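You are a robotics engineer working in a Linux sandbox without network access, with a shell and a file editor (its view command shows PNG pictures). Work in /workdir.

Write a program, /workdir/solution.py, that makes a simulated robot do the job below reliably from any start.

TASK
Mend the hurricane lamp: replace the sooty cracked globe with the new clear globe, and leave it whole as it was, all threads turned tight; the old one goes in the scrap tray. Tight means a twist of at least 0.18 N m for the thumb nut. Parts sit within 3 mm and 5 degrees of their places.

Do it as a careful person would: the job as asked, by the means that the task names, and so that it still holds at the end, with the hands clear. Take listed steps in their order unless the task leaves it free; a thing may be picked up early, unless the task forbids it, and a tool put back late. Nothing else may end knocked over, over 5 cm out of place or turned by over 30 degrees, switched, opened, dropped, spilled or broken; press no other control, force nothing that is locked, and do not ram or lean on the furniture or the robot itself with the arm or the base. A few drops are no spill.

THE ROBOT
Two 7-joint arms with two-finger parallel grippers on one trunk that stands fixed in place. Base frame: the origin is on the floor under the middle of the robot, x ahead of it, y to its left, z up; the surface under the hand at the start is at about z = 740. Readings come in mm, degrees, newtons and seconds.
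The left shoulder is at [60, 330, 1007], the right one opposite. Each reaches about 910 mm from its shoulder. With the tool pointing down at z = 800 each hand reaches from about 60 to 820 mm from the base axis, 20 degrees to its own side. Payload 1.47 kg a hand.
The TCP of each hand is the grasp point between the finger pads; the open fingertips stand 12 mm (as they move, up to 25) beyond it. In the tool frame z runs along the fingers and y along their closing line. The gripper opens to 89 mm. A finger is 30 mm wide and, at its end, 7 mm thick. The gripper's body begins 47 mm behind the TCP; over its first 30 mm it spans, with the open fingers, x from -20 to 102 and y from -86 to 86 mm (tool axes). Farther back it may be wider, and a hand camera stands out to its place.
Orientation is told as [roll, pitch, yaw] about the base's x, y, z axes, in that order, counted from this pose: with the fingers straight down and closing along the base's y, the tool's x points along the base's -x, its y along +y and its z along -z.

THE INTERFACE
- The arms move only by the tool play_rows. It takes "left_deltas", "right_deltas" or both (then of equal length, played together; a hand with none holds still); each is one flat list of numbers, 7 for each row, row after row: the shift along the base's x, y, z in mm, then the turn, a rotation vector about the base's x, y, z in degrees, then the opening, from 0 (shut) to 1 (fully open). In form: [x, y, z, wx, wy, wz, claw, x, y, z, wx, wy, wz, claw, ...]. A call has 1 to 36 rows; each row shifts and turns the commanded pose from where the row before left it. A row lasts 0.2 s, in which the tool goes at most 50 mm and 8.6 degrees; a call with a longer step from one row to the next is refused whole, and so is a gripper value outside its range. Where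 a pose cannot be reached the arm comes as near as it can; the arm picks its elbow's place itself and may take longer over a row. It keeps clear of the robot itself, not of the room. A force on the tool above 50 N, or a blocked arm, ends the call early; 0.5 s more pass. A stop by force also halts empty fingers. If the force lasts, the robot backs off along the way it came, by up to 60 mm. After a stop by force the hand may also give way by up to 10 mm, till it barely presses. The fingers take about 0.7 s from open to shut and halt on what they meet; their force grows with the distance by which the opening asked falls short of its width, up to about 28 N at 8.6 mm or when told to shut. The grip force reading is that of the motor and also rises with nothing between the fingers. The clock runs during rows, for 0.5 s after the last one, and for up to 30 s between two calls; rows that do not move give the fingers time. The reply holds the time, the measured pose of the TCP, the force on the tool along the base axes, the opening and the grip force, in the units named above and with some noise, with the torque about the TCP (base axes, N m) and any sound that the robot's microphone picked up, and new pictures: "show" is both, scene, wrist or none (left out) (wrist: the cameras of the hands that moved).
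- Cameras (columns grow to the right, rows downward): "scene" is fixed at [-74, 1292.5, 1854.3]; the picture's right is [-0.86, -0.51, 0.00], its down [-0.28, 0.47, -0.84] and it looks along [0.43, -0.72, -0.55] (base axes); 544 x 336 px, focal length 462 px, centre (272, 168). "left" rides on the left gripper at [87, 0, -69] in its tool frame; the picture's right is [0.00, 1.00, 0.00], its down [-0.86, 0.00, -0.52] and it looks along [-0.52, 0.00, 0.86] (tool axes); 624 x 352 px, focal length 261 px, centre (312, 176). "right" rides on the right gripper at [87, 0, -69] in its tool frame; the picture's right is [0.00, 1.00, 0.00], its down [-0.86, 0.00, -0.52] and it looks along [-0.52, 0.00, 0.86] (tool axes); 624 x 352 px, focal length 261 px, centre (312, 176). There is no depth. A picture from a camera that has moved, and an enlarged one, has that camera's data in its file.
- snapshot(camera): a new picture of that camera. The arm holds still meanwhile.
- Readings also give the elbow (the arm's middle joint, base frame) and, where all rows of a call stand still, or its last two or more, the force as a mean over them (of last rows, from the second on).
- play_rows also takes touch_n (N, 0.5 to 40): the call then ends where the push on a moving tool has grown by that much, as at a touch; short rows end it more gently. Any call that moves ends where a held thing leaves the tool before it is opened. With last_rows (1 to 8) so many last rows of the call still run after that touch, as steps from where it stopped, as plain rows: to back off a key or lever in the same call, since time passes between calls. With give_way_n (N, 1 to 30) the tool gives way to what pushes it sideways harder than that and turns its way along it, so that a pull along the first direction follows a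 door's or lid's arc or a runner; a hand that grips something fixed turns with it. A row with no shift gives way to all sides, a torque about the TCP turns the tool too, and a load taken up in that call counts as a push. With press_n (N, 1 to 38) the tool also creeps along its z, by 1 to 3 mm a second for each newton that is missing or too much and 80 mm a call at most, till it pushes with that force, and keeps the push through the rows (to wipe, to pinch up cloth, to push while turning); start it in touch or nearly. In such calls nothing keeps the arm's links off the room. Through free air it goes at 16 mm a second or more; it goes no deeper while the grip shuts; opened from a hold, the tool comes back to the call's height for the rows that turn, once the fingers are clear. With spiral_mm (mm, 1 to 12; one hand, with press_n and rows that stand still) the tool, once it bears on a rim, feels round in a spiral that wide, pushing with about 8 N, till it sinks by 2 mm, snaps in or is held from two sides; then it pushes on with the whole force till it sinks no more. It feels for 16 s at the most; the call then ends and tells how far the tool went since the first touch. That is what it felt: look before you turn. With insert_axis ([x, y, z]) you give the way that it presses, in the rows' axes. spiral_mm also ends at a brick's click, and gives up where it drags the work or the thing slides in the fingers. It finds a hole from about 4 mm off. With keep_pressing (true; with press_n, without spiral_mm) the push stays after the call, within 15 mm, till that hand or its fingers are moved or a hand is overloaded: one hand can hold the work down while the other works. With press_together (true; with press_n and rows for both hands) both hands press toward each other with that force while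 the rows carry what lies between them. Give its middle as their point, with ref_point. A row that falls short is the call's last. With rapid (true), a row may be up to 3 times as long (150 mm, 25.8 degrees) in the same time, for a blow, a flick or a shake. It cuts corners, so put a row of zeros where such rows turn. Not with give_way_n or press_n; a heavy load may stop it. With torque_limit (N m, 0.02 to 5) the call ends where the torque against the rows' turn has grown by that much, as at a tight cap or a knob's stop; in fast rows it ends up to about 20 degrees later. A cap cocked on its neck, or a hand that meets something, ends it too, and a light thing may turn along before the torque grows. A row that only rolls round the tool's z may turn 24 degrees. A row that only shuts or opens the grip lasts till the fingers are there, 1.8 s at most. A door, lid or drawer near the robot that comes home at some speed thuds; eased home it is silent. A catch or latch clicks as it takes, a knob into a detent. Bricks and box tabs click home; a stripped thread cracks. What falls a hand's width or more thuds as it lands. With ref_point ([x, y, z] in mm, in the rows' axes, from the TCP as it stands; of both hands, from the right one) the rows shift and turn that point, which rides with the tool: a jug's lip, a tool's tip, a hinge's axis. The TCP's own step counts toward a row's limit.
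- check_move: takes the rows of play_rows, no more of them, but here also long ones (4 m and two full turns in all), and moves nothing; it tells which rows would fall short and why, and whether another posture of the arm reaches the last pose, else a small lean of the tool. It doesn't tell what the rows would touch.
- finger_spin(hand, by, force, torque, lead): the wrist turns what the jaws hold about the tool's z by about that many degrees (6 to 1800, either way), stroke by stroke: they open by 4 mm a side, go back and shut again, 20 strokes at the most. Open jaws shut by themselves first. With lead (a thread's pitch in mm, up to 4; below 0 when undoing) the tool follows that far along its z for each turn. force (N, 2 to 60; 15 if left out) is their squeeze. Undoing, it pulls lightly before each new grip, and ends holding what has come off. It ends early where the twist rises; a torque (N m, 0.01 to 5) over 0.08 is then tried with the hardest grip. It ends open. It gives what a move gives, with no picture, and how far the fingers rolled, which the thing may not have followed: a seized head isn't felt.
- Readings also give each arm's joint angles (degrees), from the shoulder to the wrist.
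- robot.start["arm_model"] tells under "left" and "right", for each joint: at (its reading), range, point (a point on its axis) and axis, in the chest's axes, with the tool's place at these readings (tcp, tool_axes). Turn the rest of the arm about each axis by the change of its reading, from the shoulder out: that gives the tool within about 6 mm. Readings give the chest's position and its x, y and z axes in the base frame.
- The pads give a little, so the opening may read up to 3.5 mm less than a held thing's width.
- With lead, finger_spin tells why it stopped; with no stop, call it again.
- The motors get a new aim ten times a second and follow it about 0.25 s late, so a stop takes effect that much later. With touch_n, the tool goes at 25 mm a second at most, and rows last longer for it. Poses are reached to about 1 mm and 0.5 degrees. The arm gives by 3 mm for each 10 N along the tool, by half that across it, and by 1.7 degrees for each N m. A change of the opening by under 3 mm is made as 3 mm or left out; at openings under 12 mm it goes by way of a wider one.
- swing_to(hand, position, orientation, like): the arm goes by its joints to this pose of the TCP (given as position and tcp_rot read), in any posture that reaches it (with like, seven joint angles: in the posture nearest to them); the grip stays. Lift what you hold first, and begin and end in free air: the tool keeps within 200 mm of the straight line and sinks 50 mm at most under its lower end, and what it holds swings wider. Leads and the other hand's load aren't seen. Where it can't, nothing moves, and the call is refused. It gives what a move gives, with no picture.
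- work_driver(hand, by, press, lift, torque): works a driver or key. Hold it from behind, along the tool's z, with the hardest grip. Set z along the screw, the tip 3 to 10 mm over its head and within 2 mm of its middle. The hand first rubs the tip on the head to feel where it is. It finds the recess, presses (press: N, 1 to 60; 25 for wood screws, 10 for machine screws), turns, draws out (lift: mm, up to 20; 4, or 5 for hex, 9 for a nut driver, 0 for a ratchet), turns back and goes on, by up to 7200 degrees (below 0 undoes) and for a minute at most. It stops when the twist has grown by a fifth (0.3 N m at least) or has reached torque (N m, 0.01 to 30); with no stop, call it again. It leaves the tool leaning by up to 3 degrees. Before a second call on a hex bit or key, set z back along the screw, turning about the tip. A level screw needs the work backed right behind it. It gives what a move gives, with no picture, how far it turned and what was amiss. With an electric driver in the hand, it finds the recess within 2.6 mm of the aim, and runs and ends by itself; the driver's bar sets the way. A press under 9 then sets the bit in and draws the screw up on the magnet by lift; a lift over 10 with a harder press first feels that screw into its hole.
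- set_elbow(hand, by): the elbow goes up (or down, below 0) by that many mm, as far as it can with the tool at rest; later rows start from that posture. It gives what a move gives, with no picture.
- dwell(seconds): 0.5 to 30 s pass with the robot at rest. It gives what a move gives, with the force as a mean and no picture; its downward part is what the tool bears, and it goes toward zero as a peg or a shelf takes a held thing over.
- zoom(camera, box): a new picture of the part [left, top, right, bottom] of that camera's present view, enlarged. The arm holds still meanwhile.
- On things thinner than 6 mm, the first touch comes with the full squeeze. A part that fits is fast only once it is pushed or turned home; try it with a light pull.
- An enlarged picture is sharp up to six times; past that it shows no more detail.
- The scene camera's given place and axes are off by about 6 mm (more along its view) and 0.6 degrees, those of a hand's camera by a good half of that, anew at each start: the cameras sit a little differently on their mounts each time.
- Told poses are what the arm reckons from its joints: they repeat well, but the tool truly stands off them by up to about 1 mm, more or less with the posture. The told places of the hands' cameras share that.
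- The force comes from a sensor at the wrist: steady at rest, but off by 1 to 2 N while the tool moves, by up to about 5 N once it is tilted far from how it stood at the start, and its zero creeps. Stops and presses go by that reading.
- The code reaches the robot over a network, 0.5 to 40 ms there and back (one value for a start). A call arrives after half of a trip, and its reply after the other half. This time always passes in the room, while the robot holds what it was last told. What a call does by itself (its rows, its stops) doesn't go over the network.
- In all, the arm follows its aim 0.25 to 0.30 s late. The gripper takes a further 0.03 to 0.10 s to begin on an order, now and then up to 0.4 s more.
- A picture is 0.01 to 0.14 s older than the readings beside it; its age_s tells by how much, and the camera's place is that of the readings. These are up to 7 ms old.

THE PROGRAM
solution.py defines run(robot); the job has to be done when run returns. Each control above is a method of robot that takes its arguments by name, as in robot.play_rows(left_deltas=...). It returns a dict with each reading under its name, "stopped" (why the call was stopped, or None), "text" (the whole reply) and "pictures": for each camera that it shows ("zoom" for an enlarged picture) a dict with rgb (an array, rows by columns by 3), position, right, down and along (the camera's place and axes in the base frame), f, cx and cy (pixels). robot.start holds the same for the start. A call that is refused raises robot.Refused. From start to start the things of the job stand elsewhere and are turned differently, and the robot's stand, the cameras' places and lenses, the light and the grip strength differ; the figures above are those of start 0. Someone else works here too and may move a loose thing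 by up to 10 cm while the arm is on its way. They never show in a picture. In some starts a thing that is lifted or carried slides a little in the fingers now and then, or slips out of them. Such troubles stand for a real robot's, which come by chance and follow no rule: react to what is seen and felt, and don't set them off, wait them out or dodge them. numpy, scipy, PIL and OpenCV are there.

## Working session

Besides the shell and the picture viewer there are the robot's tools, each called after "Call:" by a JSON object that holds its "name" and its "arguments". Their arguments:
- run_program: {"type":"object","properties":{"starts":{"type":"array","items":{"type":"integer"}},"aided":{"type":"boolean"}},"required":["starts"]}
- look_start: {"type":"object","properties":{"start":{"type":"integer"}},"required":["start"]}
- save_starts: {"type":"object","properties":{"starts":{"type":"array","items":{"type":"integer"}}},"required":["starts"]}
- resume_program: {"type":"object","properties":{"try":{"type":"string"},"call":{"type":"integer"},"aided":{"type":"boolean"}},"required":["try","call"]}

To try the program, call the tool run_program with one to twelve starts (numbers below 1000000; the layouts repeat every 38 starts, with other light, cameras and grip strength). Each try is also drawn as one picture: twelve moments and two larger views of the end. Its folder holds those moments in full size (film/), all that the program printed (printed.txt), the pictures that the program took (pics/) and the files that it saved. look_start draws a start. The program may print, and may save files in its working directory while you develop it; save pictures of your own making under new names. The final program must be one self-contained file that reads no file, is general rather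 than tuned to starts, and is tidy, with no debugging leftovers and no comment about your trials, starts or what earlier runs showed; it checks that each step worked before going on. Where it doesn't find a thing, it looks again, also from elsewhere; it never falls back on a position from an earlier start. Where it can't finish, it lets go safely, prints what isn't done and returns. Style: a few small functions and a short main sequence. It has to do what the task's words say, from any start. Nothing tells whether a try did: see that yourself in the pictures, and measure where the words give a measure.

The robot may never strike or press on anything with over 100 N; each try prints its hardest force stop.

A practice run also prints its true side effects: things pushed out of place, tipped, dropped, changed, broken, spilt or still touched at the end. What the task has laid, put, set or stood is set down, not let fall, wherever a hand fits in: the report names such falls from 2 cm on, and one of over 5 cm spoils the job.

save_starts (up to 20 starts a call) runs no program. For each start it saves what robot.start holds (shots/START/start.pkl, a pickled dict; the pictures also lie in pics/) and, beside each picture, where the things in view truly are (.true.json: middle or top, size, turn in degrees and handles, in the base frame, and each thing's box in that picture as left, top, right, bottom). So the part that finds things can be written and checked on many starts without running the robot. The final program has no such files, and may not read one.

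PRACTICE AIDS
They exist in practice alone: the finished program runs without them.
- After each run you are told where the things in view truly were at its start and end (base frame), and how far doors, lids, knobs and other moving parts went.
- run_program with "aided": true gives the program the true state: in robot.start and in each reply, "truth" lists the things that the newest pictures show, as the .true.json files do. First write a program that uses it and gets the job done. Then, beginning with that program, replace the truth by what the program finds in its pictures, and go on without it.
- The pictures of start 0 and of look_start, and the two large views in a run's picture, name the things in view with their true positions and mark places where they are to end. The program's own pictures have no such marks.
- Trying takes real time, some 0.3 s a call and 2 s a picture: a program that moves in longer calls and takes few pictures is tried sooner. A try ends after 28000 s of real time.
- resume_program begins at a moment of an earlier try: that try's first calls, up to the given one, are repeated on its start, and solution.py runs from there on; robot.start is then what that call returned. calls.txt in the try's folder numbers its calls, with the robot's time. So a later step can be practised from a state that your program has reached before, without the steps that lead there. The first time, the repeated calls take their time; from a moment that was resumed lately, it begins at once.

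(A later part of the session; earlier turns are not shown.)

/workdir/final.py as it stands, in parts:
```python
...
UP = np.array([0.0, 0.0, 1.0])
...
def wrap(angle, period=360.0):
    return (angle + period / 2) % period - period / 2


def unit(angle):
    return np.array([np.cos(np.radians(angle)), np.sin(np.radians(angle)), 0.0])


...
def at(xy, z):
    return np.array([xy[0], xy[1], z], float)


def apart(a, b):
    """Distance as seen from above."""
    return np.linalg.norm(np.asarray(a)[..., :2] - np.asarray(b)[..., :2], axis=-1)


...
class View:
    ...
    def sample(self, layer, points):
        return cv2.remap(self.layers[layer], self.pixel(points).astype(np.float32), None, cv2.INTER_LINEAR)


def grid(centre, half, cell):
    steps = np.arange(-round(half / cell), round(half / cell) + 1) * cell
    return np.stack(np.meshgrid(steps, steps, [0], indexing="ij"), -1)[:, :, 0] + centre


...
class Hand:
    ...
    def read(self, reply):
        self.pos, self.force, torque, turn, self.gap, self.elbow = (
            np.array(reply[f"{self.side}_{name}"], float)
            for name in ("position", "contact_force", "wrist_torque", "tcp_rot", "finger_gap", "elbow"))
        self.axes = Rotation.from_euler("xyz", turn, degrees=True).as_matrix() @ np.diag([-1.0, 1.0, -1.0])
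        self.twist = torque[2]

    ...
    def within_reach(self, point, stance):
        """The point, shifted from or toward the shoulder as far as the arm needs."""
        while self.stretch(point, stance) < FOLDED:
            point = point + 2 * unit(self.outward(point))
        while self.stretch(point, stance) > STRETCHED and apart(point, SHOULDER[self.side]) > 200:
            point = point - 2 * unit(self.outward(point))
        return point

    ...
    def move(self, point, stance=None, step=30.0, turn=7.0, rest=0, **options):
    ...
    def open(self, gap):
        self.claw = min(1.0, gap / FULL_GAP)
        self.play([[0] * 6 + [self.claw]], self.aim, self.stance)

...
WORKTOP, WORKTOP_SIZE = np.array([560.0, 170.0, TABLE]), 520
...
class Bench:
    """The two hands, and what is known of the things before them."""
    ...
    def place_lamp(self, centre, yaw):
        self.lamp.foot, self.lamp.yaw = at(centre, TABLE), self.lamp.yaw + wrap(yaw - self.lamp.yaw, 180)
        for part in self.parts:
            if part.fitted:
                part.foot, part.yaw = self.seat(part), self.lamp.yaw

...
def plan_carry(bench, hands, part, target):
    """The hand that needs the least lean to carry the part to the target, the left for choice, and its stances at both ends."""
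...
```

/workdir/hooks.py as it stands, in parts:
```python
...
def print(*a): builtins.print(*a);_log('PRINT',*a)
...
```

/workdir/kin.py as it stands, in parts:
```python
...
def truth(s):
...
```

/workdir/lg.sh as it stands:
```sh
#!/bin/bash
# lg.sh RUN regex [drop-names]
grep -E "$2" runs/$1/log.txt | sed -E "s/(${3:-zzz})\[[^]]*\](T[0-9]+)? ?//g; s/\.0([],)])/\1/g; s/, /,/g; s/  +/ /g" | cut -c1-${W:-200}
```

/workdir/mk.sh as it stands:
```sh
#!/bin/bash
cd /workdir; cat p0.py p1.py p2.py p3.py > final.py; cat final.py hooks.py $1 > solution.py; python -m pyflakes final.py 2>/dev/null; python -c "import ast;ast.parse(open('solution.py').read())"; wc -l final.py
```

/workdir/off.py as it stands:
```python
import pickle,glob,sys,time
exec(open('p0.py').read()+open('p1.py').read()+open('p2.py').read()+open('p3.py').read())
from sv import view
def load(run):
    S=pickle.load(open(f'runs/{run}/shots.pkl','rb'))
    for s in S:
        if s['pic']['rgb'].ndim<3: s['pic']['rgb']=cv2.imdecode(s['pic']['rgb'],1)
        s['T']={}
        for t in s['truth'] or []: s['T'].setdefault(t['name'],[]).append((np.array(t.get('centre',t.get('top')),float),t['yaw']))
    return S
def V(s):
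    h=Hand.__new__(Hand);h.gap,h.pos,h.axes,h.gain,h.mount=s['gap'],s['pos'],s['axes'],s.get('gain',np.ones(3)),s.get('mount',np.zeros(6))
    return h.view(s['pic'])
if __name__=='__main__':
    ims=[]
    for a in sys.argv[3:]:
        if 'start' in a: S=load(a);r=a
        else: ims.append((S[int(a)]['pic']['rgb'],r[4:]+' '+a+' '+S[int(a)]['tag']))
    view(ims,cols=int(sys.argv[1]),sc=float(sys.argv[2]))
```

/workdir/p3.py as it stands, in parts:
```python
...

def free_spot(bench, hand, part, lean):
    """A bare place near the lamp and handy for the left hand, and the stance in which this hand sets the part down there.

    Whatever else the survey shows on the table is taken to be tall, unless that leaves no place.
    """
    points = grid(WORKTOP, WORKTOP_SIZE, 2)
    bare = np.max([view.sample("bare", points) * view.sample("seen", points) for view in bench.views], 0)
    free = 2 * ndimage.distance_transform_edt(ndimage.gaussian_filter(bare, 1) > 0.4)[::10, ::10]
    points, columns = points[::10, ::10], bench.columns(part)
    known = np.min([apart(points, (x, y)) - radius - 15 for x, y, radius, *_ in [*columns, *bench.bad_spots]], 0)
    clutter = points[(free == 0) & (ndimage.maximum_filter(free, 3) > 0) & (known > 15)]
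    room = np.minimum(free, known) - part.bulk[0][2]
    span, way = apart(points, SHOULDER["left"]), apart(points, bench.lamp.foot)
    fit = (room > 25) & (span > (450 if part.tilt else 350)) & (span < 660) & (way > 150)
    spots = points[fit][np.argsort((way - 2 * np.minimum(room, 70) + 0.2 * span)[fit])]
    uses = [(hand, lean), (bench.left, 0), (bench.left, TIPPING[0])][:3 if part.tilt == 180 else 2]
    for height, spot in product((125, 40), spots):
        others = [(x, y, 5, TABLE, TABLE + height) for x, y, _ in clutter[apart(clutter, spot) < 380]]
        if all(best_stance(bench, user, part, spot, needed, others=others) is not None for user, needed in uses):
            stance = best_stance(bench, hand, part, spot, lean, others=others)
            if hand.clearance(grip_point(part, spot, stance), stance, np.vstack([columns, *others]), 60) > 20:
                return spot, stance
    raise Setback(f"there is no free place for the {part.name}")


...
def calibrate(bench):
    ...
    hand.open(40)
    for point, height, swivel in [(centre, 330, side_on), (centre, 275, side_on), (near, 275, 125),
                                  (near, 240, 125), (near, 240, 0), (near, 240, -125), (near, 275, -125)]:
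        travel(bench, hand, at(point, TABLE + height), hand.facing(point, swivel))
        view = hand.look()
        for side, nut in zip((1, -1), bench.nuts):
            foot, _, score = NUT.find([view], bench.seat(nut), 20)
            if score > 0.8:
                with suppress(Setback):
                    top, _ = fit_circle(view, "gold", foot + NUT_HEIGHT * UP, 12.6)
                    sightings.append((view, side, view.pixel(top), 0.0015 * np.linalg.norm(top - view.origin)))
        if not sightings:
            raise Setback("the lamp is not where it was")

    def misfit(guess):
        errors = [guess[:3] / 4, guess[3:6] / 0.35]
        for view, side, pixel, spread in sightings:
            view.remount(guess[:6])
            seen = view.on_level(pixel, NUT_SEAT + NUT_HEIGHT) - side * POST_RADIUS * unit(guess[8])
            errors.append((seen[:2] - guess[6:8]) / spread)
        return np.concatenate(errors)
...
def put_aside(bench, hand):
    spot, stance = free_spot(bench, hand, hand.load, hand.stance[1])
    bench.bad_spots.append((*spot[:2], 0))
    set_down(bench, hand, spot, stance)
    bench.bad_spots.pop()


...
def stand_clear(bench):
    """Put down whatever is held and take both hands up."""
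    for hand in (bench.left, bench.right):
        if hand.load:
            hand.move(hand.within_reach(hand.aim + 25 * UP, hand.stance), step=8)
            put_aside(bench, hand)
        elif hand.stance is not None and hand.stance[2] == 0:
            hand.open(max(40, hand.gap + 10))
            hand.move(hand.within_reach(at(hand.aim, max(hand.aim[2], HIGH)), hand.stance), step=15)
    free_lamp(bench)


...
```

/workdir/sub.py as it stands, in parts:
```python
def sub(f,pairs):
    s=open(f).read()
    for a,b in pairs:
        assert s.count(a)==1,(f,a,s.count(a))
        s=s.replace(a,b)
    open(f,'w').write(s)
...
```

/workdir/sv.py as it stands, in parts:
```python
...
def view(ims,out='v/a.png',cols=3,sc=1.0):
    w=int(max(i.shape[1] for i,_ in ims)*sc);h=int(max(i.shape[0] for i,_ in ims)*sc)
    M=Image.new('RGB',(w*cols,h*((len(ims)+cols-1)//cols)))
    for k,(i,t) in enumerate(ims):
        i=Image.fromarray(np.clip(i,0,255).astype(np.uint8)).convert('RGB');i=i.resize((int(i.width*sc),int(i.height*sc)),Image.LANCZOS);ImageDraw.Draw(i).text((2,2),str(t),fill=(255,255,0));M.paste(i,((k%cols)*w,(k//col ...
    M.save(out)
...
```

```bash
cd /workdir && ls runs | tail -12 && cat sub.py sv.py && cat > t8.py <<'E'
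import sys
exec(open('off.py').read().split("if __name__")[0])
ims=[]
for r in sys.argv[1:]:
    S=load(r);idx=[i for i,s in enumerate(S) if s['tag'].endswith('survey')][-4:]
    views=[V(S[i]) for i in idx]
    points = grid(WORKTOP, WORKTOP_SIZE, 2)
    bare = np.max([view.sample("bare", points) * view.sample("seen", points) for view in views], 0)
    m=ndimage.gaussian_filter(bare, 1) > 0.4
    o=ndimage.binary_opening(m,iterations=5)
    lab=ndimage.label(o)[0];t=lab==np.bincount(lab[o]).argmax()
    im=np.dstack([m*120+t*130,m*120+o*130,m*120]).astype(np.uint8)[::-1,::-1]
    ims.append((np.ascontiguousarray(im),r))
view(ims,cols=4,sc=0.6)
E
python t8.py $(ls runs | grep -E '^04[5-8]') $(ls runs | grep '^040' | head -8)
```

```text
040_start122
040_start123
040_start124
040_start141
041_start121
042_start121
043_start116
044_start116
045_start116
046_start114
047_start118
048_start99
def sub(f,pairs):
    s=open(f).read()
    for a,b in pairs:
        assert s.count(a)==1,(f,a,s.count(a))
        s=s.replace(a,b)
    open(f,'w').write(s)
def fn(f,name,new):
    import re
    s=open(f).read()
    m=re.search(r'^def %s\(.*?(?=^\n\n(?:def |class |# -|[A-Z_]+ =)|\Z)'%name,s,re.S|re.M)
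    assert m,name
    open(f,'w').write(s[:m.start()]+new.lstrip('\n')+s[m.end():])
import sys,pickle,numpy as np
from PIL import Image,ImageDraw
def view(ims,out='v/a.png',cols=3,sc=1.0):
    w=int(max(i.shape[1] for i,_ in ims)*sc);h=int(max(i.shape[0] for i,_ in ims)*sc)
    M=Image.new('RGB',(w*cols,h*((len(ims)+cols-1)//cols)))
    for k,(i,t) in enumerate(ims):
        i=Image.fromarray(np.clip(i,0,255).astype(np.uint8)).convert('RGB');i=i.resize((int(i.width*sc),int(i.height*sc)),Image.LANCZOS);ImageDraw.Draw(i).text((2,2),str(t),fill=(255,255,0));M.paste(i,((k%cols)*w,(k//cols)*h))
    M.save(out)
if __name__=='__main__':
    S=pickle.load(open(sys.argv[1]+'/shots.pkl','rb'))
    if len(sys.argv)==2: print([(i,s['tag']) for i,s in enumerate(S)])
    else:
        ims=[]
        for a in sys.argv[4:]:
            s=S[int(a.rstrip('z'))];ims.append((s['zoom' if a.endswith('z') else 'pic']['rgb'],a+' '+s['tag']))
        view(ims,cols=int(sys.argv[2]),sc=float(sys.argv[3]))
```

View /workdir/v/a.png

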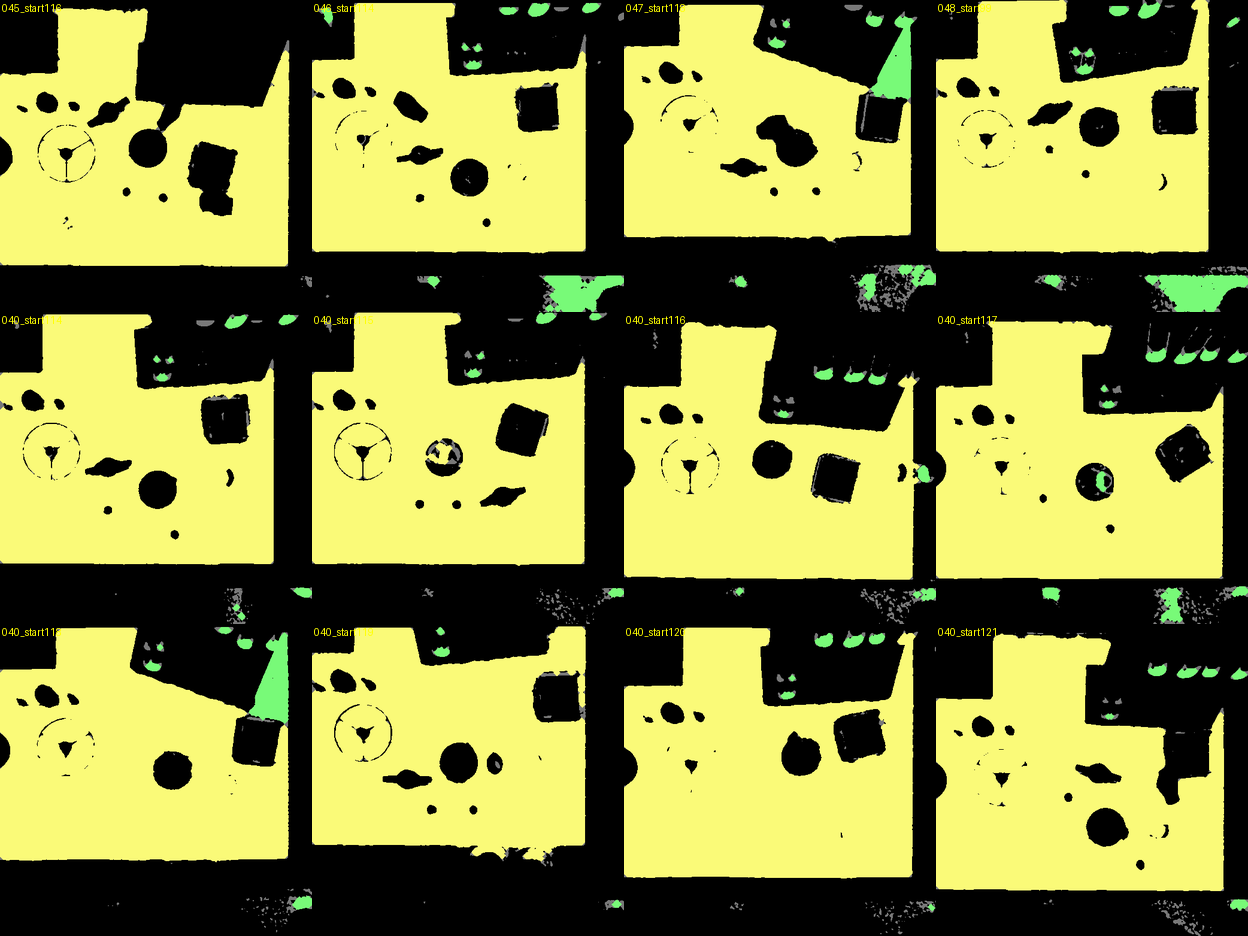

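```bash
cd /workdir && python - <<'E'
from sub import *
sub('p3.py',[('''    points = grid(WORKTOP, WORKTOP_SIZE, 2)
    bare = np.max([view.sample("bare", points) * view.sample("seen", points) for view in bench.views], 0)
    free = 2 * ndimage.distance_transform_edt(ndimage.gaussian_filter(bare, 1) > 0.4)[::10, ::10]
    points, columns = points[::10, ::10], bench.columns(part)
''','''    (points, free), columns = bare_table(bench.views), bench.columns(part)
'''),
('''def free_spot(bench, hand, part, lean):''','''def bare_table(views):
    """Places on the table, and how far round each of them it is bare."""
    points = grid(WORKTOP, WORKTOP_SIZE, 2)
    bare = np.max([view.sample("bare", points) * view.sample("seen", points) for view in views], 0)
    patches = ndimage.label(ndimage.gaussian_filter(bare, 1) > 0.4)[0]
    table = patches == np.bincount(patches[patches > 0], minlength=2).argmax()
    return points[::10, ::10], 2 * ndimage.distance_transform_edt(table)[::10, ::10]


def free_spot(bench, hand, part, lean):'''),
('''            hand.move(hand.within_reach(hand.aim + 25 * UP, hand.stance), step=8)
            put_aside(bench, hand)
''','''            with suppress(Setback):
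                hand.move(hand.within_reach(hand.aim + 25 * UP, hand.stance), step=8)
        if hand.load:
            put_aside(bench, hand)
''')])
E
./mk.sh; for f in runs/*/log.txt; do if grep -q 'PRINT.*slipped' $f; then r=$(basename $(dirname $f)); echo == $r; n=$(grep -n 'PRINT.*slipped' $f | head -1 | cut -d: -f1); grep -E '! play.*slipped' $f | head -3 | cut -c1-190; tail -n +$n $f | grep PIC | head -2 | tail -1 | sed -E 's/(crown|tray|scrap)\[[^]]*\] ?//g' | cut -c1-230; tail -1 $f | cut -c1-100; fi; done
```

```text
1393 final.py
== 026_start42
 291.7   ! play call 198 left the thumb nut slipped out of the fingers to [562.62, 48.8, 959.3] [130.77, 0.0, 0.0] pos [562.7, 48.8, 959.3] F [1.0, 0.1, 0.2] gap 0.0 J [39, 21, -12, 91, 5, 6
 307.0   PIC 22 call 211 snapshot tank[584,113,831,-108] clear[536,-64,795,174] nut[441,189,747,-56] nut[563,48,924,64] sooty[584,113,851,-107]
 905.0  PRINT The lamp is mended.
== 026_start45
 224.8     ! play call 164 left the thumb nut slipped out of the fingers to [409.9, 299.96, 779.5] [-4.9, 0.0, 0.0] pos [409.3, 299.5, 852.1] F [0.3, 0.7, 0.4] gap 0.0 J [-5, -12, 10, 151, 4
 700.5     ! play call 478 left the thumb nut slipped out of the fingers to [499.98, 239.91, 959.0] [-11.56, 0.0, 0.0] pos [465.9, 224.2, 958.8] F [-0.3, 0.8, -0.5] gap 0.0 J [10, -9, 4, 128
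 240.1   PIC 27 call 177 snapshot tank[397,123,831,-93] clear[397,-43,795,18] nut[519,263,747,-67]T180 nut[393,55,919,27] sooty[397,124,851,-93]
 778.1  PRINT Not done: start nut, start nut, tighten nut, tighten nut, finish
== 034_start112
 195.3   ! play call 128 left the thumb nut slipped out of the fingers to [658.45, 275.42, 959.8] [154.79, 0.0, 0.0] pos [658.3, 275.3, 959.7] F [0.4, 0.2, -0.3] gap 0.0 J [12, 26, -8, 84, 4
 211.9   PIC 20 call 141 snapshot tank[611,226,831,-135] clear[545,-8,795,-21] nut[659,274,924,43] nut[563,178,919,-22] sooty[611,226,851,-135]
 254.0  PRINT Not done: remove nut, remove nut, remove crown, scrap old globe, fit new globe, fit cr
== 034_start41
 366.8   ! play call 240 left the old globe slipped out of the fingers to [604.18, 82.03, 982.5] [18.72, 12.0, 0.0] pos [511.4, 152.6, 981.8] F [-0.4, -0.3, 0.3] gap 0.0 J [31, -4, -6, 122, 
 383.3   PIC 26 call 253 snapshot tank[511,155,831,-127] clear[378,-26,795,63] nut[420,290,747,-118] nut[360,109,747,158] sooty[511,155,851,-119]
1489.9  PRINT The lamp is mended.
== 036_start76
 315.1     ! play call 209 left the thumb nut slipped out of the fingers to [452.02, 219.0, 978.5] [144.2, 0.0, 0.0] pos [452.7, 219.0, 978.3] F [0.0, 0.5, 0.4] gap 0.0 J [3, -12, 12, 128, 3
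 332.6   PIC 24 call 222 snapshot tank[488,162,831,-58] clear[505,8,795,-102] nut[452,220,924,130] nut[339,110,747,-60] sooty[488,162,851,-58]
1017.3  PRINT The lamp is mended.
== 036_start81
 211.1     ! play call 139 left the thumb nut slipped out of the fingers to [667.3, 160.4, 998.5] [144.47, 0.0, 0.0] pos [667.6, 160.5, 998.9] F [-0.2, -0.1, -0.3] gap 0.0 J [20, 33, -6, 66,
 231.1   PIC 20 call 153 snapshot tank[609,191,831,-26] clear[600,-54,795,-53] nut[548,221,919,93] nut[742,121,747,-118]T180 sooty[609,192,851,-25]
1249.4  PRINT The lamp is mended.
== 040_start121
 408.3   ! play call 254 right the old globe slipped out of the fingers to [519.63, 124.27, 982.5] [52.99, 0.0, 0.0] pos [502.0, 124.9, 982.5] F [0.2, 0.3, -0.4] gap 6.9 J [24, 39, 36, 66, -
 425.7   PIC 28 call 268 snapshot tank[401,124,831,-90] clear[397,-43,795,18] nut[501,249,747,-76] nut[278,11,747,-106] sooty[536,-67,777,-139]T101
 650.8  PRINT Not done: scrap old globe, fit new globe, fit crown, start nut, start nut, tighten nut
```

```bash
cd /workdir && cat > t9.py <<'E'
import sys,pickle
from kin import truth
exec(open('final.py').read())
rng=np.random.default_rng(0);from collections import Counter
C=Counter();bad=[]
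for s in range(38):
    class R: start=pickle.load(open(f'shots/{s}/start.pkl','rb'))
    t=truth(s);L,ly=t['lamp tank'];b=Bench(R);b.place_lamp(L,ly)
    b.new.foot=at(t['clear globe'][0],740);b.tray.foot=at(t['scrap tray'][0],740);b.tray.yaw=t['scrap tray'][1]
    g=b.nuts[0];g.fitted=False
    for r in (80,95,110,125,150):
        a=rng.uniform(0,360);g.foot=at(L,740)+unit(a)*r
        c=b.columns(g);d=min((apart(c,k)-c[:,2]-k[2])[c[:,3]<750].min() for k in g.columns())
        if d<0: continue
        try: h,st,_=plan_carry(b,[b.left,b.right],g,g.foot);C[r,'ok']+=1
        except Setback: C[r,'none']+=1;bad.append((r,round(wrap(a-ly,180)),round(wrap(a)),round(L[0]),round(apart(g.foot,b.new.foot))))
print(sorted(C.items()));print(sorted(bad))
E
OMP_NUM_THREADS=1 timeout 550 python t9.py
```

```text
[((80, 'none'), 38), ((95, 'none'), 12), ((95, 'ok'), 26), ((110, 'none'), 7), ((110, 'ok'), 31), ((125, 'none'), 4), ((125, 'ok'), 34), ((150, 'none'), 1), ((150, 'ok'), 32)]
[(80, -80, 4, 654, 348), (80, -78, -166, 576, 171), (80, -70, -15, 602, 263), (80, -69, -131, 490, 119), (80, -60, 10, 585, 232), (80, -55, -161, 672, 162), (80, -47, -154, 497, 324), (80, -47, 60, 673, 228), (80, -46, -139, 595, 145), (80, -42, -40, 670, 305), (80, -35, -149, 588, 328), (80, -30, -118, 573, 140), (80, -24, -87, 553, 207), (80, -17, 111, 647, 357), (80, -15, -68, 543, 220), (80, -12, 54, 644, 264), (80, -12, 124, 417, 229), (80, -11, -107, 597, 196), (80, -7, 138, 613, 311), (80, -3, 87, 480, 264), (80, 2, 153, 599, 280), (80, 5, -66, 584, 333), (80, 9, -31, 596, 281), (80, 12, 63, 513, 307), (80, 25, -112, 639, 212), (80, 26, 112, 398, 242), (80, 29, 146, 583, 271), (80, 30, -77, 671, 156), (80, 36, -96, 704, 210), (80, 39, 124, 629, 329), (80, 42, 137, 559, 232), (80, 42, 173, 627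, 186), (80, 52, -134, 554, 106), (80, 62, -26, 572, 169), (80, 67, -175, 658, 176), (80, 82, -32, 590, 335), (80, 82, 149, 671, 272), (80, 85, -50, 611, 209), (95, -25, 45, 585, 273), (95, -21, 97, 490, 255), (95, -20, -26, 554, 139), (95, -20, 72, 573, 312), (95, -1, 54, 602, 327), (95, 13, 86, 671, 293), (95, 28, -104, 704, 192), (95, 34, -1, 613, 274), (95, 36, -26, 658, 277), (95, 42, -2, 417, 205), (95, 72, 1, 584, 422), (95, 76, -12, 572, 195), (110, -72, -24, 704, 323), (110, -9, -119, 585, 83), (110, -8, -101, 595, 79), (110, 3, -49, 647, 329), (110, 28, -7, 613, 270), (110, 38, -15, 543, 306), (110, 41, -32, 673, 123), (125, -7, 41, 704, 371), (125, 9, -43, 647, 347), (125, 11, -18, 599, 243), (125, 21, -28, 627, 259), (150, -5, -67, 490, 48)]
```

Call:
{"name": "run_program", "arguments": {"starts": [125,126,127,128,129,130,131,132,133,134,135,136], "aided": true}}

```text
start 125: the program ran to its end; ended at 1328 s after 822 calls; force stops 0; side effects: none; picture: runs/049_start125/film.png
truly, at the start (base frame, mm): lamp tank middle [644.0, 119.0, 831.0], turned -114.0 degrees; clear globe middle [637.0, -75.0, 795.0], turned 126.0 degrees; lamp crown middle [644.0, 119.0, 934.0], turned -114.0 degrees; thumb nut middle [672.0, 181.0, 918.0], turned -114.0 degrees; thumb nut middle [616.0, 57.0, 918.0], turned -114.0 degrees; sooty cracked globe middle [644.0, 119.0, 851.0], turned -114.0 degrees; scrap tray top [788.0, -123.0, 744.0], turned -87.0 degrees
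truly, at the end (base frame, mm): lamp tank middle [637.0, 121.0, 831.0], turned -110.0 degrees; clear globe middle [638.0, 122.0, 851.0], turned 90.0 degrees; lamp crown middle [637.0, 121.0, 934.0], turned -110.0 degrees; thumb nut middle [660.0, 185.0, 918.0], turned 35.0 degrees; thumb nut middle [614.0, 57.0, 918.0], turned 19.0 degrees; sooty cracked globe middle [789.0, -117.0, 799.0], turned -125.0 degrees
get bearings: the nuts do not stand where the lamp was seen
get bearings: the nuts do not stand where the lamp was seen
get bearings: the nuts do not stand where the lamp was seen
start nut: an outline is not clear in the picture
start nut: an outline is not clear in the picture
start nut: an outline is not clear in the picture
The lamp is mended.

start 126: the program ran to its end; ended at 875 s after 555 calls; force stops 0; side effects: none; picture: runs/049_start126/film.png
truly, at the start (base frame, mm): lamp tank middle [583.0, 226.0, 831.0], turned -63.0 degrees; clear globe middle [445.0, 10.0, 795.0], turned 164.0 degrees; lamp crown middle [583.0, 226.0, 934.0], turned -63.0 degrees; thumb nut middle [552.0, 287.0, 918.0], turned -63.0 degrees; thumb nut middle [613.0, 166.0, 918.0], turned -63.0 degrees; sooty cracked globe middle [583.0, 226.0, 851.0], turned -63.0 degrees; scrap tray top [658.0, -18.0, 744.0], turned 66.0 degrees; scrap tray middle [658.0, -18.0, 752.0], turned 66.0 degrees
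truly, at the end (base frame, mm): lamp tank middle [584.0, 222.0, 831.0], turned -64.0 degrees; clear globe middle [584.0, 222.0, 851.0], turned 180.0 degrees; lamp crown middle [584.0, 222.0, 934.0], turned -63.0 degrees; thumb nut middle [553.0, 283.0, 918.0], turned 96.0 degrees; thumb nut middle [614.0, 162.0, 918.0], turned 78.0 degrees; sooty cracked globe middle [660.0, -18.0, 799.0], turned -74.0 degrees; scrap tray top [658.0, -18.0, 744.0], turned 66.0 degrees; perch ring middle [615.0, 570.0, 746.0], turned -90.0 degrees
The lamp is mended.

start 127: the program ran to its end; ended at 946 s after 593 calls; force stops 0; side effects: none; picture: runs/049_start127/film.png
truly, at the start (base frame, mm): lamp tank middle [573.0, 140.0, 831.0], turned -88.0 degrees; clear globe middle [514.0, -69.0, 795.0], turned -61.0 degrees; lamp crown middle [573.0, 140.0, 934.0], turned -88.0 degrees; thumb nut middle [571.0, 208.0, 918.0], turned -88.0 degrees; thumb nut middle [575.0, 72.0, 918.0], turned -88.0 degrees; sooty cracked globe middle [573.0, 140.0, 851.0], turned -88.0 degrees; scrap tray top [678.0, -47.0, 744.0], turned -99.0 degrees
truly, at the end (base frame, mm): lamp tank middle [578.0, 130.0, 831.0], turned -88.0 degrees; clear globe middle [578.0, 129.0, 851.0], turned -65.0 degrees; lamp crown middle [578.0, 130.0, 934.0], turned -88.0 degrees; thumb nut middle [575.0, 198.0, 918.0], turned 22.0 degrees; thumb nut middle [580.0, 62.0, 918.0], turned 19.0 degrees; sooty cracked globe middle [679.0, -47.0, 799.0], turned -65.0 degrees; perch ring middle [615.0, 520.0, 746.0], turned -90.0 degrees
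fit crown: the crown is not where it was
The lamp is mended.

start 128: the program ran to its end; ended at 907 s after 584 calls; force stops 0; side effects: none; picture: runs/049_start128/film.png
truly, at the start (base frame, mm): lamp tank middle [554.0, 176.0, 831.0], turned -6.0 degrees; clear globe middle [551.0, 26.0, 795.0], turned -34.0 degrees; lamp crown middle [554.0, 176.0, 934.0], turned -6.0 degrees; thumb nut middle [486.0, 183.0, 918.0], turned -6.0 degrees; thumb nut middle [621.0, 169.0, 918.0], turned -6.0 degrees; sooty cracked globe middle [554.0, 176.0, 851.0], turned -6.0 degrees; scrap tray top [716.0, -25.0, 744.0], turned -66.0 degrees
truly, at the end (base frame, mm): lamp tank middle [551.0, 183.0, 831.0], turned -11.0 degrees; clear globe middle [551.0, 183.0, 851.0], turned -24.0 degrees; lamp crown middle [551.0, 183.0, 934.0], turned -11.0 degrees; thumb nut middle [484.0, 196.0, 918.0], turned 120.0 degrees; thumb nut middle [618.0, 169.0, 918.0], turned 107.0 degrees; perch ring middle [615.0, 570.0, 746.0], turned -90.0 degrees
The lamp is mended.

start 129: the program ran to its end; ended at 971 s after 603 calls; force stops 0; side effects: none; picture: runs/049_start129/film.png
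truly, at the start (base frame, mm): lamp tank middle [599.0, 216.0, 831.0], turned -29.0 degrees; clear globe middle [579.0, -23.0, 795.0], turned -86.0 degrees; lamp crown middle [599.0, 216.0, 934.0], turned -29.0 degrees; thumb nut middle [540.0, 249.0, 918.0], turned -29.0 degrees; thumb nut middle [658.0, 183.0, 918.0], turned -29.0 degrees; sooty cracked globe middle [599.0, 216.0, 851.0], turned -29.0 degrees; scrap tray top [742.0, 4.0, 744.0], turned 15.0 degrees
truly, at the end (base frame, mm): lamp tank middle [595.0, 215.0, 831.0], turned -23.0 degrees; clear globe middle [594.0, 214.0, 851.0], turned -64.0 degrees; lamp crown middle [595.0, 215.0, 934.0], turned -23.0 degrees; thumb nut middle [532.0, 241.0, 918.0], turned 137.0 degrees; thumb nut middle [657.0, 188.0, 918.0], turned 136.0 degrees; sooty cracked globe middle [743.0, 3.0, 799.0], turned -36.0 degrees; scrap tray top [742.0, 4.0, 744.0], turned 15.0 degrees
fit crown: the crown hangs badly in the fingers
The lamp is mended.

start 130: the program ran to its end; ended at 902 s after 569 calls; force stops 0; side effects: none; picture: runs/049_start130/film.png
truly, at the start (base frame, mm): lamp tank middle [553.0, 185.0, 831.0], turned -63.0 degrees; clear globe middle [763.0, 126.0, 795.0], turned -142.0 degrees; lamp crown middle [553.0, 185.0, 934.0], turned -63.0 degrees; thumb nut middle [522.0, 246.0, 918.0], turned -63.0 degrees; thumb nut middle [584.0, 125.0, 918.0], turned -63.0 degrees; sooty cracked globe middle [553.0, 185.0, 851.0], turned -63.0 degrees; scrap tray top [727.0, -50.0, 744.0], turned -67.0 degrees
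truly, at the end (base frame, mm): lamp tank middle [549.0, 190.0, 831.0], turned -64.0 degrees; clear globe middle [548.0, 189.0, 851.0], turned -154.0 degrees; lamp crown middle [549.0, 190.0, 934.0], turned -64.0 degrees; thumb nut middle [519.0, 251.0, 918.0], turned 78.0 degrees; thumb nut middle [578.0, 129.0, 918.0], turned 95.0 degrees; sooty cracked globe middle [727.0, -50.0, 799.0], turned -65.0 degrees; scrap tray top [727.0, -50.0, 744.0], turned -67.0 degrees
The lamp is mended.

start 131: the program ran to its end; ended at 1055 s after 655 calls; force stops 0; side effects: none; picture: runs/049_start131/film.png
truly, at the start (base frame, mm): lamp tank middle [704.0, 209.0, 831.0], turned -132.0 degrees; clear globe middle [492.0, 81.0, 795.0], turned -61.0 degrees; lamp crown middle [704.0, 209.0, 934.0], turned -132.0 degrees; thumb nut middle [749.0, 259.0, 918.0], turned -132.0 degrees; thumb nut middle [658.0, 158.0, 918.0], turned -132.0 degrees; sooty cracked globe middle [704.0, 209.0, 851.0], turned -132.0 degrees; scrap tray top [415.0, -109.0, 744.0], turned 80.0 degrees; scrap tray middle [415.0, -109.0, 752.0], turned 80.0 degrees
truly, at the end (base frame, mm): lamp tank middle [704.0, 205.0, 831.0], turned -133.0 degrees; clear globe middle [704.0, 206.0, 851.0], turned -26.0 degrees; lamp crown middle [704.0, 205.0, 934.0], turned -133.0 degrees; thumb nut middle [751.0, 255.0, 918.0], turned 81.0 degrees; thumb nut middle [658.0, 156.0, 918.0], turned 77.0 degrees; sooty cracked globe middle [417.0, -110.0, 799.0], turned 167.0 degrees; scrap tray top [415.0, -109.0, 744.0], turned 80.0 degrees; perch ring middle [615.0, 520.0, 746.0], turned -90.0 degrees
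remove nut: the thumb nut slipped out of the fingers
scrap old globe: the old globe slipped out of the fingers
The lamp is mended.

start 132: the program ran to its end; ended at 952 s after 578 calls; force stops 0; side effects: none; picture: runs/049_start132/film.png
truly, at the start (base frame, mm): lamp tank middle [572.0, 145.0, 831.0], turned -88.0 degrees; clear globe middle [534.0, -19.0, 795.0], turned 136.0 degrees; lamp crown middle [572.0, 145.0, 934.0], turned -88.0 degrees; thumb nut middle [570.0, 213.0, 918.0], turned -88.0 degrees; thumb nut middle [574.0, 77.0, 918.0], turned -88.0 degrees; sooty cracked globe middle [572.0, 145.0, 851.0], turned -88.0 degrees; scrap tray top [767.0, -89.0, 744.0], turned 169.0 degrees
truly, at the end (base frame, mm): lamp tank middle [572.0, 154.0, 831.0], turned -89.0 degrees; clear globe middle [571.0, 155.0, 851.0], turned 120.0 degrees; lamp crown middle [572.0, 155.0, 934.0], turned -89.0 degrees; thumb nut middle [571.0, 222.0, 918.0], turned -13.0 degrees; thumb nut middle [573.0, 86.0, 918.0], turned 111.0 degrees; sooty cracked globe middle [768.0, -93.0, 799.0], turned -131.0 degrees
The lamp is mended.

start 133: the program ran to its end; ended at 945 s after 594 calls; force stops 0; side effects: none; picture: runs/049_start133/film.png
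truly, at the start (base frame, mm): lamp tank middle [602.0, 21.0, 831.0], turned -125.0 degrees; clear globe middle [491.0, -184.0, 795.0], turned 86.0 degrees; lamp crown middle [602.0, 21.0, 934.0], turned -125.0 degrees; thumb nut middle [641.0, 77.0, 918.0], turned -125.0 degrees; thumb nut middle [563.0, -35.0, 918.0], turned -125.0 degrees; sooty cracked globe middle [602.0, 21.0, 851.0], turned -125.0 degrees; scrap tray top [676.0, -224.0, 744.0], turned -93.0 degrees
truly, at the end (base frame, mm): lamp tank middle [603.0, 15.0, 831.0], turned -127.0 degrees; clear globe middle [603.0, 14.0, 851.0], turned 142.0 degrees; lamp crown middle [603.0, 15.0, 934.0], turned -127.0 degrees; thumb nut middle [644.0, 69.0, 918.0], turned 21.0 degrees; thumb nut middle [562.0, -40.0, 918.0], turned 15.0 degrees; sooty cracked globe middle [679.0, -221.0, 799.0], turned -147.0 degrees
The lamp is mended.

start 134: the program ran to its end; ended at 1023 s after 618 calls; force stops 0; side effects: none; picture: runs/049_start134/film.png
truly, at the start (base frame, mm): lamp tank middle [627.0, 142.0, 831.0], turned -49.0 degrees; clear globe middle [505.0, -29.0, 795.0], turned -117.0 degrees; lamp crown middle [627.0, 142.0, 934.0], turned -49.0 degrees; thumb nut middle [582.0, 193.0, 918.0], turned -49.0 degrees; thumb nut middle [671.0, 91.0, 918.0], turned -49.0 degrees; sooty cracked globe middle [627.0, 142.0, 851.0], turned -49.0 degrees; scrap tray top [692.0, -123.0, 744.0], turned -87.0 degrees
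truly, at the end (base frame, mm): lamp tank middle [630.0, 140.0, 831.0], turned -48.0 degrees; clear globe middle [630.0, 139.0, 851.0], turned -96.0 degrees; lamp crown middle [630.0, 141.0, 934.0], turned -48.0 degrees; thumb nut middle [584.0, 191.0, 918.0], turned 101.0 degrees; thumb nut middle [675.0, 90.0, 918.0], turned 83.0 degrees; sooty cracked globe middle [695.0, -119.0, 799.0], turned -65.0 degrees
remove nut: there is no free way
fit crown: the crown is not where it was
The lamp is mended.

start 135: the program ran to its end; ended at 695 s after 402 calls; force stops 0; side effects: none; picture: runs/049_start135/film.png
truly, at the start (base frame, mm): lamp tank middle [576.0, 185.0, 831.0], turned -88.0 degrees; clear globe middle [450.0, 2.0, 795.0], turned -80.0 degrees; lamp crown middle [576.0, 185.0, 934.0], turned -88.0 degrees; thumb nut middle [574.0, 252.0, 918.0], turned -88.0 degrees; thumb nut middle [578.0, 117.0, 918.0], turned -88.0 degrees; sooty cracked globe middle [576.0, 185.0, 851.0], turned -88.0 degrees; scrap tray top [670.0, 8.0, 744.0], turned -80.0 degrees; scrap tray middle [670.0, 8.0, 752.0], turned -80.0 degrees
truly, at the end (base frame, mm): lamp tank middle [574.0, 185.0, 831.0], turned -86.0 degrees; clear globe middle [573.0, 186.0, 851.0], turned -86.0 degrees; lamp crown middle [320.0, -132.0, 776.0], turned -58.0 degrees; thumb nut middle [480.0, 330.0, 747.0], turned -51.0 degrees; thumb nut middle [421.0, 229.0, 747.0], turned -80.0 degrees; sooty cracked globe middle [671.0, 7.0, 799.0], turned -68.0 degrees; scrap tray middle [670.0, 8.0, 752.0], turned -80.0 degrees
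fit crown: the crown hangs badly in the fingers
fit crown: the crown does not come to rest where it should
fit crown: the crown does not come to rest where it should
fit crown: the crown does not come to rest where it should
fit crown: the crown does not come to rest where it should
fit crown: the crown does not come to rest where it should
fit crown: the crown does not come to rest where it should
stand clear: the crown does not come to rest where it should
stand clear: the crown does not come to rest where it should
stand clear: the crown does not come to rest where it should
stand clear: the crown does not come to rest where it should
stand clear: the crown does not come to rest where it should
stand clear: the crown does not come to rest where it should
stand clear: the crown does not come to rest where it should
Not done: fit crown, start nut, start nut, tighten nut, tighten nut, finish

start 136: the program ran to its end; ended at 1050 s after 650 calls; force stops 0; side effects: none; picture: runs/049_start136/film.png
truly, at the start (base frame, mm): lamp tank middle [595.0, 72.0, 831.0], turned -93.0 degrees; clear globe middle [597.0, -112.0, 795.0], turned 11.0 degrees; lamp crown middle [595.0, 72.0, 934.0], turned -93.0 degrees; thumb nut middle [598.0, 140.0, 918.0], turned -93.0 degrees; thumb nut middle [592.0, 4.0, 918.0], turned -93.0 degrees; sooty cracked globe middle [595.0, 72.0, 851.0], turned -93.0 degrees; scrap tray top [776.0, -92.0, 744.0], turned -60.0 degrees
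truly, at the end (base frame, mm): lamp tank middle [602.0, 71.0, 831.0], turned -96.0 degrees; clear globe middle [602.0, 70.0, 851.0], turned -9.0 degrees; lamp crown middle [602.0, 71.0, 934.0], turned -96.0 degrees; thumb nut middle [609.0, 138.0, 918.0], turned 24.0 degrees; thumb nut middle [595.0, 3.0, 918.0], turned 60.0 degrees; sooty cracked globe middle [780.0, -95.0, 799.0], turned -131.0 degrees
tighten nut: there is no free way
tighten nut: there is no free way
The lamp is mended.
```

```bash
cd /workdir && awk '/> fit_crown/{p=1} p' runs/049_start135/log.txt | sed -E 's/(nut|clear|sooty|tray|tank)\[[^]]*\](T[0-9]+)? ?//g; s/\.0([],)])/\1/g; s/, /,/g; s/  +/ /g' | cut -c1-170 | head -60; echo; W=190 ./lg.sh 049_start129 'PIC|PRINT|fit_crown|HOLE|grasp' 'nut|clear|sooty|tray|tank' | awk '/> fit_crown/{p=1} p' | head -24
```

```text
 457.6 > fit_crown 
 457.6 > remove_crown 
 457.6 > pinpoint L crown [0.05,0,0]
 467.6 creep L [681.25,330.58,859] -> None pos [681.3,330.4,858.3] F [0.3,-0.3,-0.2] tw -0.01 gap 62.4 J [14,37,-18,85,12,60,-7]
 467.6 PIC 37 call 290 snapshot crown[681,331,776,-48] 
 467.6 find CROWN [681.25,330.58,740] 30 -> ([681.25,330.58,740],132,0.813)
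 467.6 > pick L crown [42,0,0] 15
 472.6 creep L [681.25,330.58,789] -> None pos [681.3,331,788.7] F [0,-0.2,0] tw -0.01 gap 62.4 J [18,44,-23,88,20,53,30]
 474.1 grasp L crown -> None pos [681.1,331.2,788.5] F [0,-0.3,0.3] tw -0.01 gap 43.6 J [18,44,-23,88,20,53,30]
 475.1 > measure_lamp 
 480.9 PIC 38 call 298 snapshot crown[573,187,990,-86]T10 
 480.9 PIC 39 call 299 zoom 
 480.9 find POSTS [572.9,185.53,740] 12 -> ([572.9,184.03,740],93,0.882)
 480.9 place_lamp [572.9,184.03,740] 93.0 -> None
 480.9 stud_tip [576.46,116.13,740] -> [576.77,116.98,922]
 480.9 ! stud_tip [569.35,251.94,740] a stud is not in sight
 482.1 PIC 40 call 301 snapshot crown[539,183,989,-87]T9 
 482.1 PIC 41 call 302 zoom 
 482.1 find POSTS [572.9,184.03,740] 12 -> ([572.9,185.53,740],93,0.993)
 482.1 place_lamp [572.9,185.53,740] 93.0 -> None
 482.1 stud_tip [576.46,117.63,740] -> [577.03,117.7,922]
 482.1 stud_tip [569.35,253.44,740] -> [568.51,253.84,922]
 482.1 place_lamp [572.77,185.77,922] -86.4 -> None
 482.1 PIC 42 call 303 snapshot crown[539,184,990,-87]T9 
 482.1 PIC 43 call 304 zoom 
 482.1 find HOLE [541.85,113.51,979.7] 26 -> ([557.85,133.51,979.7],0,0.818)
 482.1 fit_circle blue light [557.85,133.51,979.7] 3.7 -> ([557.77,133.76,979.7],2.89)
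 482.1 find HOLE [534.74,249.32,979.7] 26 -> ([537.24,253.32,979.7],0,0.988)
 482.1 fit_circle blue light [537.24,253.32,979.7] 3.7 -> ([537.13,253.34,979.7],3.81)
 482.1 PRINT fit crown: the crown hangs badly in the fingers
 482.1 > stand_clear 
 483.8 > put_aside L
 483.8 free_spot L crown 0 -> ([420,110,740],[-31.43,0,0])
 483.8 > set_down L [420,110,740] [-31.43,0,0]
 495.5 creep L [420.36,110.34,809.5] -> None pos [421.1,110.3,808.3] F [0,-0.2,-0.8] tw -0.01 gap 43.2 J [40,7,-8,138,2,35,-1]
 499.1 lower L [420.36,110.34,788.5] -> 18.2 pos [421.4,110.2,806.7] F [0.1,-0.4,0.4] tw 0 gap 43.2 J [40,7,-8,138,2,35,-1]
 499.1 PRINT fit crown: the crown does not come to rest where it should
 499.1 > stand_clear 
 500.4 > put_aside L
 500.4 free_spot L crown 0 -> ([680,330,740],[40,0,0])
 500.4 > set_down L [680,330,740] [40,0,0]
 517.0 creep L [679.8,330.45,809.5] -> None pos [679.2,330.6,809.4] F [-0.2,-0.2,-0.8] tw 0 gap 43.2 J [16,41,-21,88,17,54,31]
 521.1 lower L [679.8,330.45,788.5] -> 18.3 pos [679.5,330.5,806.8] F [0.2,-0.5,0.3] tw -0.01 gap 43.2 J [16,41,-21,88,17,54,30]
 521.1 PRINT fit crown: the crown does not come to rest where it should
 521.1 > stand_clear 
 522.4 > put_aside L
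 522.4 free_spot L crown 0 -> ([580,350,740],[22.2,0,0])
 522.4 > set_down L [580,350,740] [22.2,0,0]
 529.5 lower L [579.94,350.49,788.5] -> 18.3 pos [579.7,350.7,806.8] F [0.2,-0.2,0.3] tw -0.01 gap 43.2 J [16,24,-20,116,12,42,12]
 529.5 PRINT fit crown: the crown does not come to rest where it should
 529.5 > stand_clear 
 530.8 > put_aside L
 530.8 free_spot L crown 0 -> ([480,50,740],[96.31,0,0])
 530.8 > set_down L [480,50,740] [96.31,0,0]
 547.8 creep L [479.51,50.08,809.5] -> None pos [478.8,49.7,807.8] F [0.1,-0.4,-1] tw -0.01 gap 43.2 J [40,20,-7,120,4,41,128]
 551.7 lower L [479.51,50.08,788.5] -> 18.3 pos [479.4,49.6,806.8] F [0.3,-0.3,-0.1] tw -0.01 gap 43.2 J [40,20,-7,120,4,40,128]
 551.7 PRINT fit crown: the crown does not come to rest where it should
 551.7 > stand_clear 
 553.0 > put_aside L
 553.0 free_spot L crown 0 -> ([300,70,740],[-47.29,0,0])

 450.2 > fit_crown 
 460.8 PIC 41 call 278 snapshot crown[581,390,776,-77] 
 466.5 grasp L crown -> None pos [581,389.3,788.8] F [0.1,-0.3,-0.2] tw -0.02 gap 43.5 J [2,25,-9,116,6,40,2]
 473.0 PIC 42 call 286 snapshot crown[594,215,1001,-18]T3 
 473.0 PIC 43 call 287 zoom 
 474.2 PIC 44 call 289 snapshot crown[580,182,1001,-18]T3 
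 474.2 PIC 45 call 290 zoom 
 474.2 PIC 46 call 291 snapshot crown[580,183,1001,-18]T3 
 474.2 PIC 47 call 292 zoom 
 474.2 find HOLE [643.08,155.6,979.1] 26 -> ([641.58,167.1,979.1],0,0.981)
 474.2 find HOLE [517.32,207.37,979.1] 26 -> ([511.82,201.87,979.1],0,0.987)
 474.2 PRINT fit crown: the crown hangs badly in the fingers
 508.5 PIC 48 call 308 snapshot crown[481,70,776,-117] 
 509.9 PIC 49 call 310 snapshot crown[481,70,776,-117] 
 512.9 PIC 50 call 312 snapshot crown[481,70,776,-117] 
 514.3 PIC 51 call 314 snapshot crown[481,70,776,-117] 
 514.3 > fit_crown 
 545.5 PIC 52 call 319 snapshot crown[481,70,776,-117] 
 551.6 grasp L crown -> None pos [480.4,69.6,789.5] F [-0.6,-0.1,0.1] tw -0.03 gap 43.5 J [10,22,22,122,-14,38,14]
 558.9 PIC 53 call 327 snapshot crown[596,216,1001,-23] 
 558.9 PIC 54 call 328 zoom 
 560.1 PIC 55 call 330 snapshot crown[581,184,1002,-22] 
 560.1 PIC 56 call 331 zoom 
 560.1 PIC 57 call 332 snapshot crown[581,184,1002,-22] 
```

View /workdir/runs/049_start135/film.png

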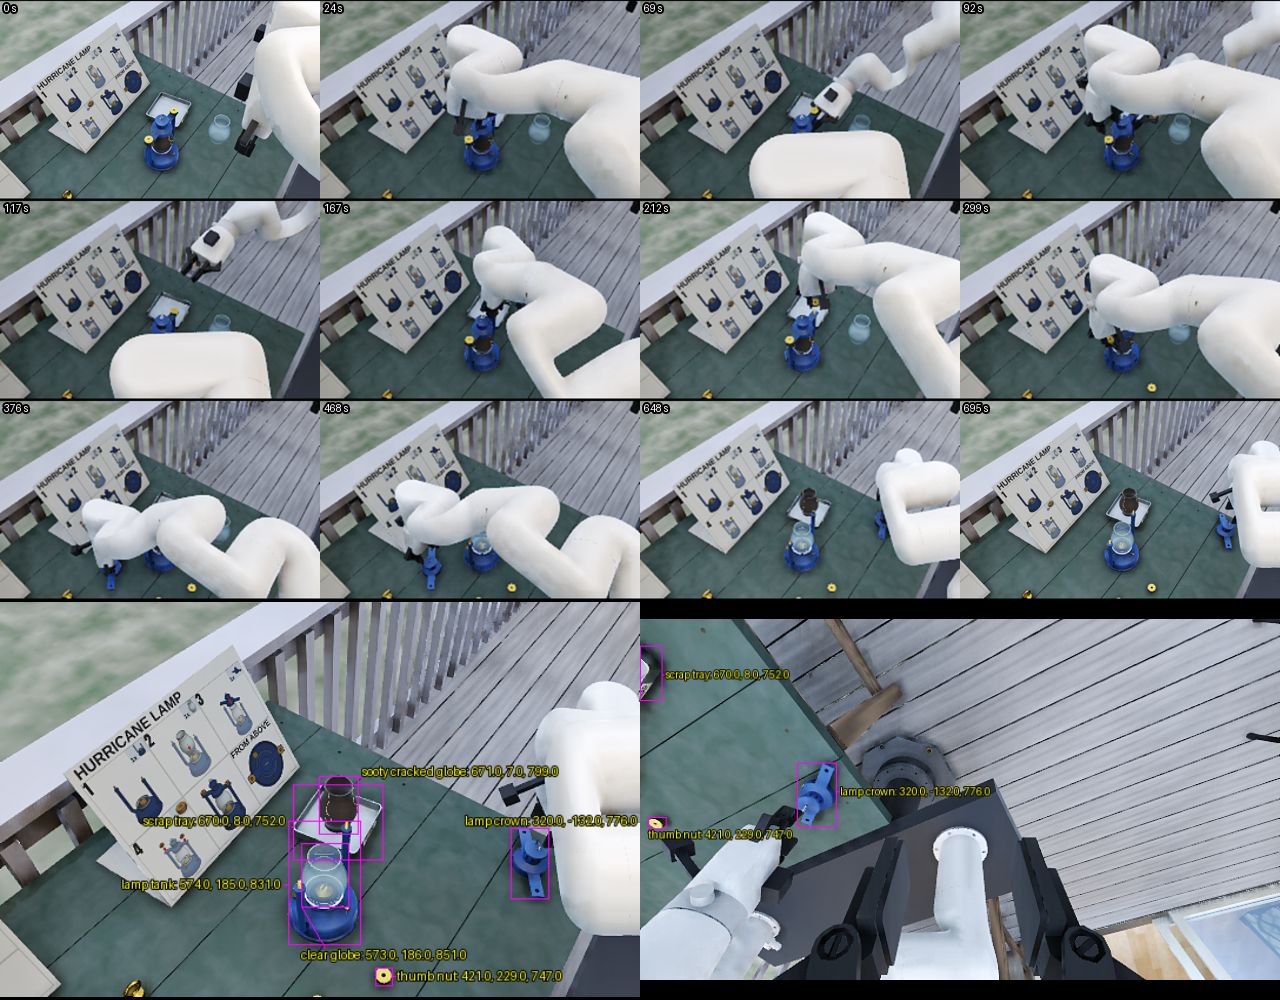

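```bash
cd /workdir && W=150 ./lg.sh 049_start125 'PIC|PRINT|NUT |fit_circle|place_lamp' 'clear|sooty|tray|crown|nut' | awk '/> |PRINT/{n++} n<1' | head -50; echo; W=150 ./lg.sh 049_start125 'PIC|PRINT|fit_circle|stud_tip|start_nut' 'clear|sooty|tray|crown|tank' | awk '/> start_nut/{p=1} p' | grep -B5 PRINT | head -40
```

```text
 8.3 PIC 0 call 5 snapshot tank[644,119,831,-114] 
 9.7 PIC 1 call 7 snapshot tank[644,119,831,-114] 
 12.5 PIC 2 call 9 snapshot tank[644,119,831,-114] 
 14.0 PIC 3 call 11 snapshot tank[644,119,831,-114] 

 692.3 fit_circle gold [498.91,190.45,754] 12.6 -> ([500.04,190.84,754],12.6)
 704.3 PIC 86 call 455 snapshot nut[658,188,953,63]T1 nut[580,271,747,-63] 
 704.3 PIC 87 call 456 zoom 
 704.3 stud_tip [658.6,187.9,917] -> [658.12,188.26,922]
 704.3 ! fit_circle light [658.12,188.26,922] 2 an outline is not clear in the picture
 704.3 PRINT start nut: an outline is not clear in the picture
--
 828.3 fit_circle gold [579,270,754] 12.6 -> ([579.65,270.57,754],12.7)
 844.8 PIC 98 call 531 snapshot nut[660,187,923,-172] nut[620,63,954,56] 
 844.8 PIC 99 call 532 zoom 
 844.8 stud_tip [618.49,61.83,917] -> [617.38,57.62,922]
 844.8 ! fit_circle light [617.38,57.62,922] 2 an outline is not clear in the picture
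 844.8 PRINT start nut: an outline is not clear in the picture
--
 911.8 fit_circle gold [481,71,754] 12.6 -> ([480.54,69.53,754],12.7)
 925.4 PIC 106 call 570 snapshot nut[660,187,923,-172] nut[618,58,953,56] 
 925.4 PIC 107 call 571 zoom 
 925.4 stud_tip [616.8,57.9,917] -> [616.22,58.04,922]
 925.4 ! fit_circle light [616.22,58.04,922] 2 an outline is not clear in the picture
 925.4 PRINT start nut: an outline is not clear in the picture
--
1202.5 fit_circle gold [617.23,57.79,929.33] 12.6 -> ([617.17,55.75,929.33],12.8)
1321.8 PIC 124 call 818 snapshot nut[660,185,918,35] nut[614,57,918,19] 
1321.8 PIC 125 call 819 zoom 
1321.8 fit_circle gold [658.76,186.45,925] 12.6 -> ([659.32,184.98,925],12.8)
1321.8 fit_circle gold [614.37,58.25,925] 12.6 -> ([613.57,56.75,925],12.6)
1328.0 PRINT The lamp is mended.
```

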